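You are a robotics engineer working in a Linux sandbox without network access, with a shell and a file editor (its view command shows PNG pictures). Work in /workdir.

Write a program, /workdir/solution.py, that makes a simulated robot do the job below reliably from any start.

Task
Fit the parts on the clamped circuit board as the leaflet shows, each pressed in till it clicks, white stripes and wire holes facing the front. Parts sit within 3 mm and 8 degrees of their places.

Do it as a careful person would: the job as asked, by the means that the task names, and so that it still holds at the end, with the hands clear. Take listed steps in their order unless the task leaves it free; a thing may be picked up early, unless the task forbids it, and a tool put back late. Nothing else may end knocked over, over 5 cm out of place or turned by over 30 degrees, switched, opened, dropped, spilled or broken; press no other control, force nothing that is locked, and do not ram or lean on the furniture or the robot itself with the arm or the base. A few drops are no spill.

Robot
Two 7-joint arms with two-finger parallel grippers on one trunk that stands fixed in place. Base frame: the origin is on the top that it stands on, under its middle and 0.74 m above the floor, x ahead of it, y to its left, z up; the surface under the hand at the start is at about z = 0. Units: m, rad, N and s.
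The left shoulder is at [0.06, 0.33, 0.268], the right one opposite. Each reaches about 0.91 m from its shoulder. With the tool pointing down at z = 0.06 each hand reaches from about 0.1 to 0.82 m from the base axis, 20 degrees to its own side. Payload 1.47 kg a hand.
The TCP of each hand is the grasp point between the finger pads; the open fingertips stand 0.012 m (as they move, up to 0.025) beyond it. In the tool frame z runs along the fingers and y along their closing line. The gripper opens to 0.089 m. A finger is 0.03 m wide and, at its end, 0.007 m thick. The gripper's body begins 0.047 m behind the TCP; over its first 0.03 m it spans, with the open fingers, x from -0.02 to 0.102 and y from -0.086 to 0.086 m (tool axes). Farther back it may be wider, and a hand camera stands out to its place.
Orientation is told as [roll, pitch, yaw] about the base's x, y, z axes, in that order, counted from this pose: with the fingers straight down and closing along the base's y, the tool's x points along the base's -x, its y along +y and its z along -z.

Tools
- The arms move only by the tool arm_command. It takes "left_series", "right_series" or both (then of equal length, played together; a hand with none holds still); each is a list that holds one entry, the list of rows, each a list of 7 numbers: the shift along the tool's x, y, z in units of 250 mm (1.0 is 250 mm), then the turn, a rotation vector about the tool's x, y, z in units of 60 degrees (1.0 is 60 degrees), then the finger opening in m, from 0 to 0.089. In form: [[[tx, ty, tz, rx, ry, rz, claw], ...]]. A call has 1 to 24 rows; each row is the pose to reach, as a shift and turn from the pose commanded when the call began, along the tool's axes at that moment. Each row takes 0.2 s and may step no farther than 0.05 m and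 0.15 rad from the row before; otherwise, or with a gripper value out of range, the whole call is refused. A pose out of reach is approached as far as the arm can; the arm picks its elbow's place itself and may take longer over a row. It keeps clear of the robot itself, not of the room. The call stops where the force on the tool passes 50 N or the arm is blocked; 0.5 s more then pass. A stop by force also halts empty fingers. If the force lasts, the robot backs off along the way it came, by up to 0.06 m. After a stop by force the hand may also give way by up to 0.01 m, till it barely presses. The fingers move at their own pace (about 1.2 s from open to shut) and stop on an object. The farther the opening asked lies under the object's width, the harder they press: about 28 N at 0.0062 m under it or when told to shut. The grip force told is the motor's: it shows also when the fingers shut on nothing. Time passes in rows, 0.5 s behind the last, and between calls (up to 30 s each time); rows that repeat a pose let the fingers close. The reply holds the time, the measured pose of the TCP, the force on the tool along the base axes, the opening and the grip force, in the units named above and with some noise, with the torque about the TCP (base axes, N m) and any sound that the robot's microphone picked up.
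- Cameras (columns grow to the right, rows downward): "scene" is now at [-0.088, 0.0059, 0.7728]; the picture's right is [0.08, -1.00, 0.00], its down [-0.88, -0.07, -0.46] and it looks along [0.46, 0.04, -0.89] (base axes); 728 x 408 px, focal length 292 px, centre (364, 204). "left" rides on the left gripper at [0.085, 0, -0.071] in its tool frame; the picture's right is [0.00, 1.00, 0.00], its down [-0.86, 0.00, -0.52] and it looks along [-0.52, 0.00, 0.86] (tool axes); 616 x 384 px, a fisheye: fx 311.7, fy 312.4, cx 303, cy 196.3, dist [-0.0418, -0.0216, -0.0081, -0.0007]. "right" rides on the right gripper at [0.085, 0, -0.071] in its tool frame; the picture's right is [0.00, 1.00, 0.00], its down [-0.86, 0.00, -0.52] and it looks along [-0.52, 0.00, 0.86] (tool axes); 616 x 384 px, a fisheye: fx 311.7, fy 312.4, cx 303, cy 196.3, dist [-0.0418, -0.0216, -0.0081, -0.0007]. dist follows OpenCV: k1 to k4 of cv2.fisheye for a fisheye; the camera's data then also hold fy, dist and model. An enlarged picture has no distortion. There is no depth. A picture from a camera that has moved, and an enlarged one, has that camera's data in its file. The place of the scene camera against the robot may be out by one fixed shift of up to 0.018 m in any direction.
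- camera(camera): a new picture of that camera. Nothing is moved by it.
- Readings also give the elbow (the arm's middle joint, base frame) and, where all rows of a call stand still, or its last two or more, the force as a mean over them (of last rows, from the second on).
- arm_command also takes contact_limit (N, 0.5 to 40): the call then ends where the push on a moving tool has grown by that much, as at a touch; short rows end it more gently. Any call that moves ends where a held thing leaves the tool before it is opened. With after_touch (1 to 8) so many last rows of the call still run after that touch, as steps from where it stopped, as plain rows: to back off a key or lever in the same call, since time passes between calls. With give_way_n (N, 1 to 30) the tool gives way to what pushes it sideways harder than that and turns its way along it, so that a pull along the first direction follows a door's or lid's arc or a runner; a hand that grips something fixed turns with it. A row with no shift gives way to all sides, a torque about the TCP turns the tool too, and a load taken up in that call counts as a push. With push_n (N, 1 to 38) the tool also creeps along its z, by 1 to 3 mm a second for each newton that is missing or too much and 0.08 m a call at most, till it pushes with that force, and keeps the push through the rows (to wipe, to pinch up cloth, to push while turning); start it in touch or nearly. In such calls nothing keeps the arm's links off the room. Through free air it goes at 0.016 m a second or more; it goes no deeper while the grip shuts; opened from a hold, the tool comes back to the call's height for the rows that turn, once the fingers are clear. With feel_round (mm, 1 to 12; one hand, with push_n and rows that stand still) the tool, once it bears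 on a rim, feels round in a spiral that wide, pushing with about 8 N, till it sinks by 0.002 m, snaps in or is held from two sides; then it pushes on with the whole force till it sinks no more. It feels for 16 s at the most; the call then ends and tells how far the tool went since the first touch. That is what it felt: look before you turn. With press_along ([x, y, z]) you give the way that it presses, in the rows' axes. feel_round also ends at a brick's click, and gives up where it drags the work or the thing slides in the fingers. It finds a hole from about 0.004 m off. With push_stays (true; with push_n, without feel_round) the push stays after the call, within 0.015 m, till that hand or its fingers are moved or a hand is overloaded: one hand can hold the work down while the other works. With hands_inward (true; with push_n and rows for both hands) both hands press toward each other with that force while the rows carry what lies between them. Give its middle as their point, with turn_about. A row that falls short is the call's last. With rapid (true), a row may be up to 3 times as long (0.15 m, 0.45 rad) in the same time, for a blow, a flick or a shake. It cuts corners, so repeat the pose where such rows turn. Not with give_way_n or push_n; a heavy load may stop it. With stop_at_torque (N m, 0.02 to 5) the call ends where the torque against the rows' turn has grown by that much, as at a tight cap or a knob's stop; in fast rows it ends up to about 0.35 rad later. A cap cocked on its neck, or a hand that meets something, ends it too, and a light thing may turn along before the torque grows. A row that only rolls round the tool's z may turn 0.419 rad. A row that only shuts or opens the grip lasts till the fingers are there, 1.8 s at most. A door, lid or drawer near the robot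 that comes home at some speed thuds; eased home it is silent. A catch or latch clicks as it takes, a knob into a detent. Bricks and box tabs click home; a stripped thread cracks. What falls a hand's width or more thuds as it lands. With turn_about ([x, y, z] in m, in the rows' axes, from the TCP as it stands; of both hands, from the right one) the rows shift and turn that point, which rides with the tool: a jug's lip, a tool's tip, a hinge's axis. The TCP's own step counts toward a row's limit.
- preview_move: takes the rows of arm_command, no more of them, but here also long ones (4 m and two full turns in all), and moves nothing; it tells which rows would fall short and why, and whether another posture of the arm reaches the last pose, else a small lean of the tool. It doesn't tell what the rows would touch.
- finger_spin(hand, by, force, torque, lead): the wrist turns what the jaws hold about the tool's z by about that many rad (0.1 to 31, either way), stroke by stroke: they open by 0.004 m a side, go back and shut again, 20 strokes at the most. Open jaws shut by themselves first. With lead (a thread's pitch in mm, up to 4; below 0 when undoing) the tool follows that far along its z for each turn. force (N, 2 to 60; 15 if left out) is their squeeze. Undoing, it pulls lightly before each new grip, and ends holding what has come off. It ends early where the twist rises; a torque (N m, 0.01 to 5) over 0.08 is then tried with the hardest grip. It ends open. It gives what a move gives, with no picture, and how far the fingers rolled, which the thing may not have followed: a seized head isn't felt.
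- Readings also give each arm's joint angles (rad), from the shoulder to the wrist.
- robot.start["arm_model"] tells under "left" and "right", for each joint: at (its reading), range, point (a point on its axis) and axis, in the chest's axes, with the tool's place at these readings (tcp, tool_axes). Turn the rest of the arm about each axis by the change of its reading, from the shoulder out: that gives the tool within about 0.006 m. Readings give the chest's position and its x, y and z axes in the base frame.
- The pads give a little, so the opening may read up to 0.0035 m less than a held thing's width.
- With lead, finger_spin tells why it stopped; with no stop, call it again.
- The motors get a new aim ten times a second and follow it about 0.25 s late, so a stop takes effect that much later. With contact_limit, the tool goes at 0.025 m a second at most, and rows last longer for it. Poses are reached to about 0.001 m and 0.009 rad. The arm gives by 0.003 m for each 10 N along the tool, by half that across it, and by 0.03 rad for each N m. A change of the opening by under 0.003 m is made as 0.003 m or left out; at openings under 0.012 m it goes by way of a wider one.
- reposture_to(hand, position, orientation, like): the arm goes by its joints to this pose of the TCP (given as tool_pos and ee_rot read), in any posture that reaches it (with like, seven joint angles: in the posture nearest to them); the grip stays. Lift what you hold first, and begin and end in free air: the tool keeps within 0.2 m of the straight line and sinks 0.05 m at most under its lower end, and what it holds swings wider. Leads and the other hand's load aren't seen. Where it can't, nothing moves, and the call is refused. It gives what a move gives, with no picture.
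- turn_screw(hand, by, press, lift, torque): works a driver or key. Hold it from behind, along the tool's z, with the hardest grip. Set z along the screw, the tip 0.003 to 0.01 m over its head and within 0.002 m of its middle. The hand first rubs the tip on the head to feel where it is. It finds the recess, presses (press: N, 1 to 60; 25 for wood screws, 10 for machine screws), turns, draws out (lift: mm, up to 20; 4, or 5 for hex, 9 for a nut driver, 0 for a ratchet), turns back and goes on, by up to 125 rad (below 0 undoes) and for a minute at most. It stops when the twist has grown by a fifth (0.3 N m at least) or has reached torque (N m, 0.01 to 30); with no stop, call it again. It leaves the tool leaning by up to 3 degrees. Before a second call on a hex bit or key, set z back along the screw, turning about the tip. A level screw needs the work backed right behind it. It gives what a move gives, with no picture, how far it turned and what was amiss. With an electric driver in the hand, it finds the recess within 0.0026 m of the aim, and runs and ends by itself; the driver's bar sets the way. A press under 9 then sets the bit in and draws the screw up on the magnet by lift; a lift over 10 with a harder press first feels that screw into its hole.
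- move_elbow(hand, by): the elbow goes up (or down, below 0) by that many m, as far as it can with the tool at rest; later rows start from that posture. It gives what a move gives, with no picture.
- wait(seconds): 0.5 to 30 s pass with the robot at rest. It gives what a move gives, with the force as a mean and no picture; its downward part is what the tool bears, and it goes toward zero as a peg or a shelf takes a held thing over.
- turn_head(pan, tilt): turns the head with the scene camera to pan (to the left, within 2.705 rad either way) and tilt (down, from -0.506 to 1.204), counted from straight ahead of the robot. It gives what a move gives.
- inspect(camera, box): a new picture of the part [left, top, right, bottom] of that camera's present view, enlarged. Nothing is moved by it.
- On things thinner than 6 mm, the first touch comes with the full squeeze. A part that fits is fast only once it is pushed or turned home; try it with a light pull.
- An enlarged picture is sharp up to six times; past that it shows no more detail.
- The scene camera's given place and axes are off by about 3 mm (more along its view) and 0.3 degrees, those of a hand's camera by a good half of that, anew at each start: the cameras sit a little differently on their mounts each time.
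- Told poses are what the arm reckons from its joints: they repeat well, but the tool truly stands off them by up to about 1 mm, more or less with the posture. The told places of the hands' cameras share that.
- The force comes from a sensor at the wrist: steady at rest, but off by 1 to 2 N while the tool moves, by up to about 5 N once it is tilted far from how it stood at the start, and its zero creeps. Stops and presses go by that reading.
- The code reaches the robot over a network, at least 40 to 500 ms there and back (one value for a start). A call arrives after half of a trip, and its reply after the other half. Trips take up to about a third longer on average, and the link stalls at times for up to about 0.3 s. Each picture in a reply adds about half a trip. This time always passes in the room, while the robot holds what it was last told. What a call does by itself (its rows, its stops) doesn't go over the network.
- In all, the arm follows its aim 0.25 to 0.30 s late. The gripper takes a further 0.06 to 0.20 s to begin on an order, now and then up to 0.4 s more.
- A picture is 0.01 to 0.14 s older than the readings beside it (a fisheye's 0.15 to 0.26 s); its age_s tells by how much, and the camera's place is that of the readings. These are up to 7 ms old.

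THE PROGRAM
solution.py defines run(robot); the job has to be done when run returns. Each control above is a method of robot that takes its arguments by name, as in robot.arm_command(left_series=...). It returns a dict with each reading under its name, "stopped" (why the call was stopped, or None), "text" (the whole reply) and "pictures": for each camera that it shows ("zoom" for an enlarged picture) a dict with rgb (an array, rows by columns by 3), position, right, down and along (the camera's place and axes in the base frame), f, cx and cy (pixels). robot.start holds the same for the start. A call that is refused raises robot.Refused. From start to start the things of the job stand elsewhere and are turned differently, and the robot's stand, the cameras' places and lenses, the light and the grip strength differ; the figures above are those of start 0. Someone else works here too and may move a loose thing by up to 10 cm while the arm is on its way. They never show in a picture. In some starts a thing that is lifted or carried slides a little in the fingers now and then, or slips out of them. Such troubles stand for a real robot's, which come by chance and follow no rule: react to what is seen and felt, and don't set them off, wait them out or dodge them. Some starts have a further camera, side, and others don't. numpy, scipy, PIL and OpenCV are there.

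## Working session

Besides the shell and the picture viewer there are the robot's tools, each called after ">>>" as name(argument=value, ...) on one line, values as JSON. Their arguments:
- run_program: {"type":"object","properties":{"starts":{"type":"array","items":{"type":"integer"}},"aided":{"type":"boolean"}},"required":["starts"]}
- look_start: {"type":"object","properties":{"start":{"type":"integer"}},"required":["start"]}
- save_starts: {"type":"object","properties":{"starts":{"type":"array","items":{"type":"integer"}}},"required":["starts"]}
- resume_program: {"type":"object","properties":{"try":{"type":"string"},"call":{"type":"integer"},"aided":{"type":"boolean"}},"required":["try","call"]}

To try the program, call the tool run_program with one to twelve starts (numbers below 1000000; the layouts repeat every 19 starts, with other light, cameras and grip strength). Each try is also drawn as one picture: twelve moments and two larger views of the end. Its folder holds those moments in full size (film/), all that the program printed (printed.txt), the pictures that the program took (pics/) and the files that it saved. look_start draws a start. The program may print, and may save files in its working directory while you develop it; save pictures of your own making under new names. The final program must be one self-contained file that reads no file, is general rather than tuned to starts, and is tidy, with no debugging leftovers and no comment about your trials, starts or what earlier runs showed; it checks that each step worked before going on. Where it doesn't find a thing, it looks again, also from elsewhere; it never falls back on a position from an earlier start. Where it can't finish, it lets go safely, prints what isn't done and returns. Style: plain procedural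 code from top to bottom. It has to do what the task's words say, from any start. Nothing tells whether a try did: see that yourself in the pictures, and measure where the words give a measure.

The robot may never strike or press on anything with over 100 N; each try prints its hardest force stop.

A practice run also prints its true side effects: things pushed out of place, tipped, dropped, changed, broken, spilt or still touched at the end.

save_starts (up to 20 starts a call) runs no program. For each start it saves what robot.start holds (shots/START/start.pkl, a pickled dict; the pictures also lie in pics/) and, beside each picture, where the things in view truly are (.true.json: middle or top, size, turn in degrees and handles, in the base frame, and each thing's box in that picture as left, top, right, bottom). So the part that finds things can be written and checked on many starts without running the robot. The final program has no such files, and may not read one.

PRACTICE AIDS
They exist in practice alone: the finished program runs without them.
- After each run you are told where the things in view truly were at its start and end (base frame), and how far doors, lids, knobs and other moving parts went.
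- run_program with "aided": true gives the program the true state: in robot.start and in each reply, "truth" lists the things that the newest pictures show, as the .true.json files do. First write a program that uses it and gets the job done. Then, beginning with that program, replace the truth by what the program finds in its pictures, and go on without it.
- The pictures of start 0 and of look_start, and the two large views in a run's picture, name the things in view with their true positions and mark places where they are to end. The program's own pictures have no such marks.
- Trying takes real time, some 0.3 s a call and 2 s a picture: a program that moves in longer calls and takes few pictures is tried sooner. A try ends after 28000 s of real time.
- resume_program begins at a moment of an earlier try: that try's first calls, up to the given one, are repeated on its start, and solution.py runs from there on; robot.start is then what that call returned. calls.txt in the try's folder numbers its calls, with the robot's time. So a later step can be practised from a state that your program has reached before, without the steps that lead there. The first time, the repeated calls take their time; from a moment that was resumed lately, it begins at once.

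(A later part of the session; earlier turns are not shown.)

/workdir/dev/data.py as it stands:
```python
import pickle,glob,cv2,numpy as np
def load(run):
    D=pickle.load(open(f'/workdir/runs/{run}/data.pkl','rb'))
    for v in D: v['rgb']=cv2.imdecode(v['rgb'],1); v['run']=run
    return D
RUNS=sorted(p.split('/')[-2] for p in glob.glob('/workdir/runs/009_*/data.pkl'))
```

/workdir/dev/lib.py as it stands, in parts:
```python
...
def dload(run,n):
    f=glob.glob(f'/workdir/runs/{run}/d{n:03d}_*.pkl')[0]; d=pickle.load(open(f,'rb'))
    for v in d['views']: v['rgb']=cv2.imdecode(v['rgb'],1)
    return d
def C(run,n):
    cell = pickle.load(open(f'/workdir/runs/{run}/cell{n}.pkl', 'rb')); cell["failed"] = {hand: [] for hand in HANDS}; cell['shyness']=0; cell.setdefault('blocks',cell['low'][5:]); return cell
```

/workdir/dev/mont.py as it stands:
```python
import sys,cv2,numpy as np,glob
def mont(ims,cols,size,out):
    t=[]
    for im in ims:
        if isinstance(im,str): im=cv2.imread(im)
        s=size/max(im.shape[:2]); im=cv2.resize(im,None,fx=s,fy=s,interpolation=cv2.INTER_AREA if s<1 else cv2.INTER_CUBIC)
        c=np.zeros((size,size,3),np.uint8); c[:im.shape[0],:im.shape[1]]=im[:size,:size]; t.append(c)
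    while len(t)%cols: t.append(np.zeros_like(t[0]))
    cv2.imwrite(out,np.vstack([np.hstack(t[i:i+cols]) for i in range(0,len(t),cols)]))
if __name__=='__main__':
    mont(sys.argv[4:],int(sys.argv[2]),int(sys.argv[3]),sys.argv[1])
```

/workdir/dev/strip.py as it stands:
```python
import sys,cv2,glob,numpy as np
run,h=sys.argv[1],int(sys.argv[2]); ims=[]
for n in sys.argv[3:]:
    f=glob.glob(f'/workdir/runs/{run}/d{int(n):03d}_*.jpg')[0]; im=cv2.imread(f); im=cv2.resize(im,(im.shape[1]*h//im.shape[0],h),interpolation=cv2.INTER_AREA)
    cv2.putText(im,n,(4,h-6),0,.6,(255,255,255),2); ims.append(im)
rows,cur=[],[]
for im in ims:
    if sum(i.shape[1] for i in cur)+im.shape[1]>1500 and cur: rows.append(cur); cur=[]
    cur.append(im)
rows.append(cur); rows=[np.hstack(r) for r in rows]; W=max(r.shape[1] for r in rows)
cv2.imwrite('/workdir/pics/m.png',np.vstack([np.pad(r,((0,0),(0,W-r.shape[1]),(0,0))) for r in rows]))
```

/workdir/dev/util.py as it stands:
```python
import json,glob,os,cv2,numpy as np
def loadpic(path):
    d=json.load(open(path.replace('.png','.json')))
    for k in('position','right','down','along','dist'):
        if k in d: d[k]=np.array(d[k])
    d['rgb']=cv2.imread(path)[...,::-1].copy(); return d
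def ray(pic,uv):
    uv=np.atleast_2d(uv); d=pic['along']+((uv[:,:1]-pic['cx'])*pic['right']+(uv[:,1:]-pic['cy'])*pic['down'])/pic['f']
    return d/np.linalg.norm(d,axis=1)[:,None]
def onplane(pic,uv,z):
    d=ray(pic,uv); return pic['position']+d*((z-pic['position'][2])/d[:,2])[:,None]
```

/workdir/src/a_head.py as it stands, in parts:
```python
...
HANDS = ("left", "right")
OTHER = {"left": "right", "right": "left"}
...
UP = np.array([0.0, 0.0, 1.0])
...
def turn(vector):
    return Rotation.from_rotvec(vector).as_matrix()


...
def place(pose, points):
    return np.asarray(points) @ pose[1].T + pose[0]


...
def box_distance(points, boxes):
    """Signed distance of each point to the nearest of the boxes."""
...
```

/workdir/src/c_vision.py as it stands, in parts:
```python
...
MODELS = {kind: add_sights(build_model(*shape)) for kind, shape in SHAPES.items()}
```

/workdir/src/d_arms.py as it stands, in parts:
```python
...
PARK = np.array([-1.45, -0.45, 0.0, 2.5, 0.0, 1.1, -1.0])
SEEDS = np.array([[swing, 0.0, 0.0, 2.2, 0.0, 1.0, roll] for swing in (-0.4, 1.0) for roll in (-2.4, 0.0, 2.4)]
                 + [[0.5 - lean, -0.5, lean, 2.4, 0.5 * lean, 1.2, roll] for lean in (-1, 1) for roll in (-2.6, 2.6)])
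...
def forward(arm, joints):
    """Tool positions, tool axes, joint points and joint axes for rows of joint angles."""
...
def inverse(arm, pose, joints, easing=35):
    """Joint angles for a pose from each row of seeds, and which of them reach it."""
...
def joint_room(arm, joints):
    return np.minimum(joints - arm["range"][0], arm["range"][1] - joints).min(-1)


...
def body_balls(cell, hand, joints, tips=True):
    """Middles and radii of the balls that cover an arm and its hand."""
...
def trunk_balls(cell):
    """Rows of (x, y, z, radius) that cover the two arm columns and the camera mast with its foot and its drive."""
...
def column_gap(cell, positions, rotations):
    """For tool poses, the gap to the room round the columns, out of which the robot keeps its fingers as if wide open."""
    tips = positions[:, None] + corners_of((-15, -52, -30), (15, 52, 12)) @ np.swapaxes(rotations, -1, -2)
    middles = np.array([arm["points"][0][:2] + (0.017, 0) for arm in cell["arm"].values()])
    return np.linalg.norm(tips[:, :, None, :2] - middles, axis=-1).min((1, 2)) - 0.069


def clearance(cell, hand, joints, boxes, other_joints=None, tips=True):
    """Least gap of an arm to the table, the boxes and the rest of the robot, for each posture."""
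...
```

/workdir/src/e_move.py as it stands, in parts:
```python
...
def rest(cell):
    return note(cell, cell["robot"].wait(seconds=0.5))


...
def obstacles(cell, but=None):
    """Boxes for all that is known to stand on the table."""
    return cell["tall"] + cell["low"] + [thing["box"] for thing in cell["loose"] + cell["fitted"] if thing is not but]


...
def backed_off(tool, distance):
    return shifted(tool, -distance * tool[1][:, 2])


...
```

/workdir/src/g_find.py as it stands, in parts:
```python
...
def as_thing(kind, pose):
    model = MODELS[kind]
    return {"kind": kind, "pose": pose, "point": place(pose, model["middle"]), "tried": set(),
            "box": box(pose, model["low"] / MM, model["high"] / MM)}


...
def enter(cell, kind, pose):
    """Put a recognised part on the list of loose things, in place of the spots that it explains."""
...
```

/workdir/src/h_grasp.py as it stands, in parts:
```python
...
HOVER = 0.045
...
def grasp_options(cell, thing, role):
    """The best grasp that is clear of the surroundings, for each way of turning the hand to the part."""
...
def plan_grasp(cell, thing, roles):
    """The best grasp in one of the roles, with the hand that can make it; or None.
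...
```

```bash
cd /workdir; export OMP_NUM_THREADS=1 OPENBLAS_NUM_THREADS=1; for r in runs/0[34]*_start{16,35,54,73,92}; do [ -f $r/log.txt ] && python dev/story.py $(basename $r) all | grep -E '##|6:ring' | cut -c1-200; done; grep -h 'plan ring' runs/038_start{54,73}/log.txt runs/03*_start54/log.txt 2>/dev/null| sed 's/np.float64//g' | cut -c1-230; python dev/strip.py 053_start16 370 70 83;  cd dev; cat > t5.py <<'E'
from lib import *
import lib
cell=C('053_start16',6); cell['to fit']=list(MODELS)
print(cell['arm']['left']['points'][0], cell['width'])
for n in (70,83):
  d=dload('053_start16',n)
  th=enter(cell,d['kind'],d['pose']); print(d['pose'][1][:,2],d['pose'][1][:,0])
  for o in cell['loose']:
    if np.linalg.norm(o['point']-th['point'])<0.1: print(o['kind'],o['point'],o['box'][2])
  for role in ('top','foot','anyhow'):
    o=grasp_options(cell,th,role); p=plan_grasp(cell,th,(role,)); print(th['kind'],role,len(o),p and (p['tips'],p['tool'][1][:,2],p['width']))
    for x in sorted(o,key=lambda x:-x['merit'])[:6]: print('    ',round(x['merit'],2),x['tips'],x['tool'][1][:,2],x['tool'][1][:,1],round(x['width'],4))
E
python t5.py
```

```text
## 54
## 73
   6:ring@467 E60 NOPLAN e*6 MAP E1 e e MAP E53 anyL put E79 fooR i82 i31 i28 d-2.6 h0 i32 i32 d-4.4 i34 i32 d-3.8 h3 CLICK
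474 plan ring choke None
594 plan ring choke {'merit': (-0.5159024452113207), 'tips': array([0.07 , 0.217, 0.016]), 'width': (0.02826027498058416), 'opening': (0.04226027498058416), 'role': 'anyhow', 'hand': 'left', 'stuck': False}
615 plan ring choke {'merit': (2.6692085478091694), 'tips': array([0.193, 0.094, 0.004]), 'width': (0.028000000000000004), 'opening': (0.042), 'role': 'foot', 'hand': 'right', 'stuck': False}
[0.06  0.33  0.268] {'left': 0.0235, 'right': 0.0296}
[-0.78  -0.61  -0.144] [ 0.617 -0.787 -0.012]
None [0.096 0.148 0.012] [0.022 0.013 0.017]
None [0.154 0.179 0.012] [0.021 0.013 0.017]
ring choke [0.081 0.209 0.008] [0.014 0.01  0.017]
ring choke top 0 None
ring choke foot 0 None
ring choke anyhow 20 None
     2.45 [0.069 0.2   0.006] [-0.201 -0.143 -0.969] [-0.617  0.787  0.012] 0.0246
     2.45 [0.069 0.2   0.006] [-0.201 -0.143 -0.969] [ 0.617 -0.787 -0.012] 0.0246
     2.43 [0.072 0.202 0.005] [ 0.106  0.098 -0.99 ] [ 0.617 -0.787 -0.012] 0.0246
     2.43 [0.072 0.202 0.005] [ 0.106  0.098 -0.99 ] [-0.617  0.787  0.012] 0.0246
     1.56 [0.089 0.215 0.01 ] [ 0.396  0.324 -0.859] [ 0.617 -0.787 -0.012] 0.028
     1.56 [0.089 0.215 0.01 ] [ 0.396  0.324 -0.859] [-0.617  0.787  0.012] 0.028
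[-0.785 -0.603 -0.141] [ 0.609 -0.793  0.002]
None [0.096 0.148 0.012] [0.022 0.013 0.017]
None [0.154 0.179 0.012] [0.021 0.013 0.017]
ring choke [0.081 0.209 0.007] [0.014 0.01  0.017]
ring choke top 0 None
ring choke foot 0 None
ring choke anyhow 16 None
     2.49 [0.069 0.2   0.006] [-0.196 -0.153 -0.969] [-0.609  0.793 -0.002] 0.0246
     2.49 [0.069 0.2   0.006] [-0.196 -0.153 -0.969] [ 0.609 -0.793  0.002] 0.0246
     2.46 [0.072 0.202 0.004] [ 0.113  0.084 -0.99 ] [ 0.609 -0.793  0.002] 0.0246
     2.46 [0.072 0.202 0.004] [ 0.113  0.084 -0.99 ] [-0.609  0.793 -0.002] 0.0246
     1.61 [0.088 0.215 0.01 ] [ 0.405  0.309 -0.861] [ 0.609 -0.793  0.002] 0.028
     1.61 [0.088 0.215 0.01 ] [ 0.405  0.309 -0.861] [-0.609  0.793 -0.002] 0.028
```

View /workdir/pics/m.png

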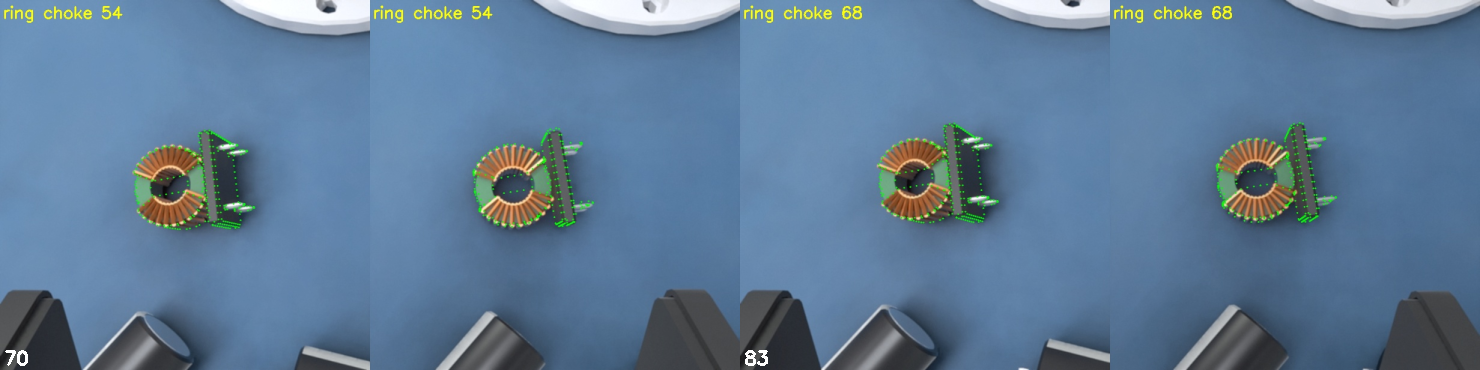

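```bash
cd /workdir/dev; export OMP_NUM_THREADS=1 OPENBLAS_NUM_THREADS=1; cat > t5.py <<'E'
from lib import *
import lib
cell=C('053_start16',6); cell['to fit']=list(MODELS)
d=dload('053_start16',83); th=enter(cell,d['kind'],d['pose'])
def why(cell,hand,joints,tips=True):
    middles, radii = body_balls(cell, hand, joints, tips); middles, radii = middles[:, 3:], radii[3:]
    gap = (np.minimum(box_distance(middles, obstacles(cell)), middles[..., 2]) - radii).min(1)
    others, other_radii = body_balls(cell, OTHER[hand], PARK); trunk = trunk_balls(cell)
    needed = radii[:, None] + np.concatenate([other_radii, trunk[:, 3]]); needed[:, :3] += 0.025
    needed[:5, -len(trunk):] -= np.where(trunk[:, 1] == 0, 0.01, 0.08)
    apart = (np.linalg.norm(middles[:, :, None] - np.vstack([others[0], trunk[:, :3]]), axis=-1) - needed)[0]
    i,j=np.unravel_index(apart.argmin(),apart.shape)
    return f"gap {gap[0]*1e3:.0f} apart {apart.min()*1e3:.0f} (ball {i} vs {np.vstack([others[0], trunk[:, :3]])[j].round(2)}) col {column_gap(cell, *forward(cell['arm'][hand], joints)[:2])[0]*1e3:.0f}"
for o in sorted(grasp_options(cell,th,'anyhow'),key=lambda x:-x['merit']):
    print(round(o['merit'],2),o['tips'],'z',o['tool'][1][:,2],'x',o['tool'][1][:,0],round(o['width'],4))
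    way=[backed_off(o['tool'],HOVER),o['tool']]
    for hand in HANDS:
        tr=dict(cell,width={**cell['width'],hand:o['opening']}); arm=cell['arm'][hand]
        J,good=inverse(arm,way[0],SEEDS); J=J[good]
        if not len(J): print('   ',hand,'no ik'); continue
        F,r=inverse(arm,way[1],J,easing=0)
        sc=np.minimum(clearance(tr,hand,J,obstacles(cell),PARK),clearance(tr,hand,F,obstacles(cell),PARK,tips=False))+np.minimum(0,joint_room(arm,J)-.06)+np.minimum(0,2.8-J[:,3])
        k=sc.argmax(); print('   ',hand,J[k].round(2),'room',joint_room(arm,J[k]).round(2),joint_room(arm,F[k]).round(2),why(tr,hand,J[k]),'|',why(tr,hand,F[k],False))
E
python t5.py | head -50
```

```text
2.49 [0.069 0.2   0.006] z [-0.196 -0.153 -0.969] x [-0.768 -0.59   0.249] 0.0246
    left no ik
    right [ 1.48  0.55 -0.02  1.73  0.22  1.05 -2.46] room 0.59 0.58 gap 19 apart -77 (ball 10 vs [0.06 0.33 0.27]) col -3 | gap 8 apart -75 (ball 11 vs [0.06 0.33 0.27]) col 5
2.49 [0.069 0.2   0.006] z [-0.196 -0.153 -0.969] x [ 0.768  0.59  -0.249] 0.0246
    left no ik
    right [ 1.51  0.55 -0.06  1.73  0.24  1.06  0.66] room 1.43 1.38 gap 19 apart -77 (ball 10 vs [0.06 0.33 0.27]) col -3 | gap 8 apart -75 (ball 11 vs [0.06 0.33 0.27]) col 5
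2.46 [0.072 0.202 0.004] z [ 0.113  0.084 -0.99 ] x [0.785 0.603 0.141] 0.0246
    left no ik
    right [ 1.68  0.35 -0.09  2.09 -0.14  0.62  1.06] room 1.07 1.08 gap 17 apart -44 (ball 11 vs [0.05 0.29 0.36]) col 19 | gap 3 apart -36 (ball 10 vs [0.06 0.33 0.27]) col 14
2.46 [0.072 0.202 0.004] z [ 0.113  0.084 -0.99 ] x [-0.785 -0.603 -0.141] 0.0246
    left no ik
    right [ 1.66  0.35 -0.07  2.09 -0.15  0.62 -2.08] room 0.98 0.98 gap 17 apart -44 (ball 11 vs [0.05 0.29 0.36]) col 19 | gap 3 apart -36 (ball 10 vs [0.06 0.33 0.27]) col 14
1.61 [0.088 0.215 0.01 ] z [ 0.405  0.309 -0.861] x [0.682 0.525 0.509] 0.028
    left [ 1.01 -1.04  1.26  2.98  0.64  1.29  2.04] room 0.18 0.1 gap 12 apart 12 (ball 11 vs [-0.04  0.    0.3 ]) col 22 | gap 3 apart 26 (ball 11 vs [-0.04  0.    0.25]) col 3
    right [ 1.71  0.32 -0.04  2.21 -0.99  0.53  1.87] room 0.95 1.01 gap 12 apart -42 (ball 3 vs [-0.04  0.    0.35]) col 22 | gap 3 apart -22 (ball 3 vs [-0.04  0.    0.3 ]) col 3
1.61 [0.088 0.215 0.01 ] z [ 0.405  0.309 -0.861] x [-0.682 -0.525 -0.509] 0.028
    left [ 1.96 -0.5   0.01  3.01 -0.28  1.12 -0.33] room 0.15 0.06 gap 12 apart 12 (ball 11 vs [-0.04  0.    0.3 ]) col 22 | gap 3 apart 26 (ball 11 vs [-0.04  0.    0.25]) col 3
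    right [ 1.71  0.32 -0.04  2.21 -0.99  0.53 -1.28] room 0.95 1.01 gap 12 apart -42 (ball 3 vs [-0.04  0.    0.35]) col 22 | gap 3 apart -22 (ball 3 vs [-0.04  0.    0.3 ]) col 3
0.97 [0.082 0.21  0.015] z [ 0.635  0.486 -0.6  ] x [0.475 0.367 0.8  ] 0.0246
    left [ 0.54 -0.89  1.76  2.65  0.44  1.35  2.26] room 0.51 0.41 gap 19 apart -3 (ball 10 vs [-0.03  0.    0.2 ]) col 47 | gap 4 apart -1 (ball 11 vs [-0.03  0.    0.2 ]) col 15
    right [-0.42 -1.04  2.32  1.8   2.66 -0.54 -1.15] room 0.4 0.4 gap 19 apart -3 (ball 10 vs [-0.03  0.    0.2 ]) col 47 | gap 4 apart -1 (ball 11 vs [-0.03  0.    0.2 ]) col 15
0.97 [0.082 0.21  0.015] z [ 0.635  0.486 -0.6  ] x [-0.475 -0.367 -0.8  ] 0.0246
    left [ 1.98  0.1   0.15  2.66 -0.31  1.29 -0.12] room 0.5 0.4 gap 11 apart -8 (ball 4 vs [-0.04  0.    0.25]) col 47 | gap -16 apart -1 (ball 11 vs [-0.03  0.    0.2 ]) col 15
    right [-0.42 -1.04  2.32  1.8   2.66 -0.54  1.99] room 0.4 0.4 gap 11 apart -3 (ball 10 vs [-0.03  0.    0.2 ]) col 47 | gap -16 apart -1 (ball 11 vs [-0.03  0.    0.2 ]) col 15
0.64 [0.082 0.209 0.006] z [ 0.113  0.084 -0.99 ] x [-0.609  0.793 -0.002] 0.0336
    left no ik
    right [-0.4  -1.62  1.44  1.95  1.55  1.57 -1.43] room 0.4 0.35 gap 27 apart -52 (ball 11 vs [0.05 0.29 0.36]) col 19 | gap 28 apart -50 (ball 2 vs [-0.04  0.    0.25]) col 17
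0.64 [0.082 0.209 0.006] z [ 0.113  0.084 -0.99 ] x [ 0.609 -0.793  0.002] 0.0336
    left no ik
    right [-0.4  -1.62  1.44  1.95  1.55  1.57  1.71] room 0.4 0.36 gap 27 apart -52 (ball 11 vs [0.05 0.29 0.36]) col 19 | gap 28 apart -50 (ball 2 vs [-0.04  0.    0.25]) col 17
0.37 [0.076 0.216 0.009] z [-0.008  0.238 -0.971] x [-0.619  0.761  0.191] 0.0335
    left [ 0.54 -1.63  1.21  3.05  1.02  1.8   2.83] room 0.11 0.02 gap 27 apart 11 (ball 5 vs [0.06 0.33 0.19]) col 21 | gap 29 apart 2 (ball 5 vs [0.06 0.33 0.11]) col 11
    right [ 1.4   0.3   0.14  2.23 -0.06  0.38 -0.67] room 0.93 0.97 gap 27 apart -26 (ball 5 vs [0.06 0.33 0.27]) col 21 | gap 29 apart -13 (ball 10 vs [0.06 0.33 0.27]) col 11
0.37 [0.076 0.216 0.009] z [-0.008  0.238 -0.971] x [ 0.619 -0.761 -0.191] 0.0335
    left [ 0.98 -1.04  0.7   3.13  0.57  1.26  0.14] room 0.03 0.0 gap 27 apart 41 (ball 24 vs [0.06 0.33 0.07]) col 21 | gap 35 apart 54 (ball 7 vs [0.06 0.33 0.15]) col 33
    right [ 1.61  0.3  -0.07  2.23  0.09  0.38  2.36] room 0.69 0.71 gap 27 apart -8 (ball 9 vs [0.06 0.33 0.27]) col 21 | gap 29 apart -13 (ball 10 vs [0.06 0.33 0.27]) col 11
0.37 [0.087 0.202 0.009] z [ 0.229 -0.072 -0.971] x [-0.575  0.794 -0.195] 0.0336
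    left no ik
    right [-0.48 -1.65  1.41  1.76  1.39  1.66 -1.32] room 0.37 0.32 gap 31 apart -81 (ball 11 vs [0.05 0.29 0.36]) col 11 | gap 30 apart -71 (ball 10 vs [0.06 0.33 0.27]) col 17
0.37 [0.087 0.202 0.009] z [ 0.229 -0.072 -0.971] x [ 0.575 -0.794  0.195] 0.0336
    left no ik
    right [-0.48 -1.65  1.41  1.76  1.39  1.66  1.82] room 0.37 0.32 gap 31 apart -81 (ball 11 vs [0.05 0.29 0.36]) col 11 | gap 30 apart -71 (ball 10 vs [0.06 0.33 0.27]) col 17
-0.98 [0.07  0.216 0.02 ] z [-0.444  0.706 -0.552] x [-0.432  0.37   0.822] 0.0276
    left [ 0.69  0.26  0.45  2.49  0.04  1.39 -2.82] room 0.24 0.24 gap -1 apart 47 (ball 21 vs [0.05 0.   0.09]) col 61 | gap 5 apart 54 (ball 9 vs [0.05 0.   0.09]) col 24
    right [ 0.09  0.99  1.26  2.23  2.24 -0.02  2.64] room 0.42 0.41 gap -1 apart 47 (ball 21 vs [0.05 0.   0.09]) col 61 | gap 5 apart 37 (ball 5 vs [0.06 0.33 0.27]) col 24
-0.98 [0.07  0.216 0.02 ] z [-0.444  0.706 -0.552] x [ 0.432 -0.37  -0.822] 0.0276
    left [ 2.8  -1.59 -1.71  2.39 -0.8   1.95  1.36] room 0.26 0.34 gap -1 apart 47 (ball 13 vs [0.05 0.   0.09]) col 61 | gap -19 apart 54 (ball 9 vs [0.05 0.   0.09]) col 24
    right [1.15 0.31 0.13 2.41 1.97 0.72 0.28] room 0.75 0.87 gap -1 apart 47 (ball 13 vs [0.05 0.   0.09]) col 61 | gap -19 apart 54 (ball 9 vs [0.05 0.   0.09]) col 24
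```

```bash
cd /workdir/dev; export OMP_NUM_THREADS=1 OPENBLAS_NUM_THREADS=1; cat > t10.py <<'E'
from lib import *
import lib, multiprocessing as mp, os, re
cell=C('053_start16',6); cell['to fit']=list(MODELS); cell['low']=cell['low'][:5]; cell['blocks']=[]; cell['attempted']=[]
# resting attitudes as seen in runs
cache='/workdir/dev/rest.pkl'
if not os.path.exists(cache):
    R={}
    for run in sorted(glob.glob('/workdir/runs/0[34][689]*')):
        for l in open(run+'/log.txt') if os.path.exists(run+'/log.txt') else []:
            m=re.search(r'examine d(\d+) .*-> (\D+) (\d+) \[.* 0\.0(0\d|1[0-7])\s*\] tilt (\d+)',l)
            if m and int(m[3])>65 and 80<int(m[5])<105 and len(R.get(m[2],[]))<25:
                d=dload(os.path.basename(run),int(m[1])); z=place(d['pose'],MODELS[d['kind']]['corners'])[:,2].min()
                if abs(z)<0.002: R.setdefault(d['kind'],[]).append((d['pose'][0][2]-z,d['pose'][1]))
    pickle.dump(R,open(cache,'wb'))
R=pickle.load(open(cache,'rb'))
def case(i):
    rng=np.random.default_rng(i); kind=list(MODELS)[i%9]; z,rot=R[kind][rng.integers(len(R[kind]))]
    while True:
        r,a=rng.uniform(0.097,0.16),rng.uniform(-np.pi,np.pi); p=np.array([0.06+r*np.cos(a),0.33+r*np.sin(a),0])
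        if p[0]>0.05 and (p[1]<0.4 or p[0]>0.12): break
    p[1]*=rng.choice([1,-1]); rot=turn(UP*rng.uniform(0,7))@rot
    mid=rot@MODELS[kind]['middle']; return kind,(p-mid*(1,1,0)+UP*z,rot),r
def one(i):
    kind,pose,r=case(i); th=as_thing(kind,pose); res=[]; t=time.time()
    for sh in SH:
        c=dict(cell,loose=[th],shyness=sh)
        p=plan_grasp(c,th,('top','foot')) or plan_grasp(c,th,('anyhow',))
        res.append(p['role'][:3] if p else None)
        if p: break
    return i,kind,th['point'][:2].round(3).tolist(),round(r,3),res,round(time.time()-t,1)
SH=[float(x) for x in sys.argv[2].split(',')]
if __name__=='__main__':
    ids=range(int(sys.argv[1])) if ',' not in sys.argv[1] else [int(x) for x in sys.argv[1].split(',')]
    with mp.Pool(2) as P: out=P.map(one,ids,1)
    for o in out:
        if o[4][0] is None: print(*o)
    print(len(out),'first fail',sum(o[4][0] is None for o in out),'all fail',sum(o[4][-1] is None for o in out),'max t',max(o[5] for o in out))
E
time python t10.py 135 0,-0.008,-0.016
```

```text
46 output terminal [0.074, -0.229] 0.102 [None, None, 'any'] 2.3
135 first fail 1 all fail 0 max t 2.3
real	0m57.379s
user	1m38.421s
sys	0m4.848s
```

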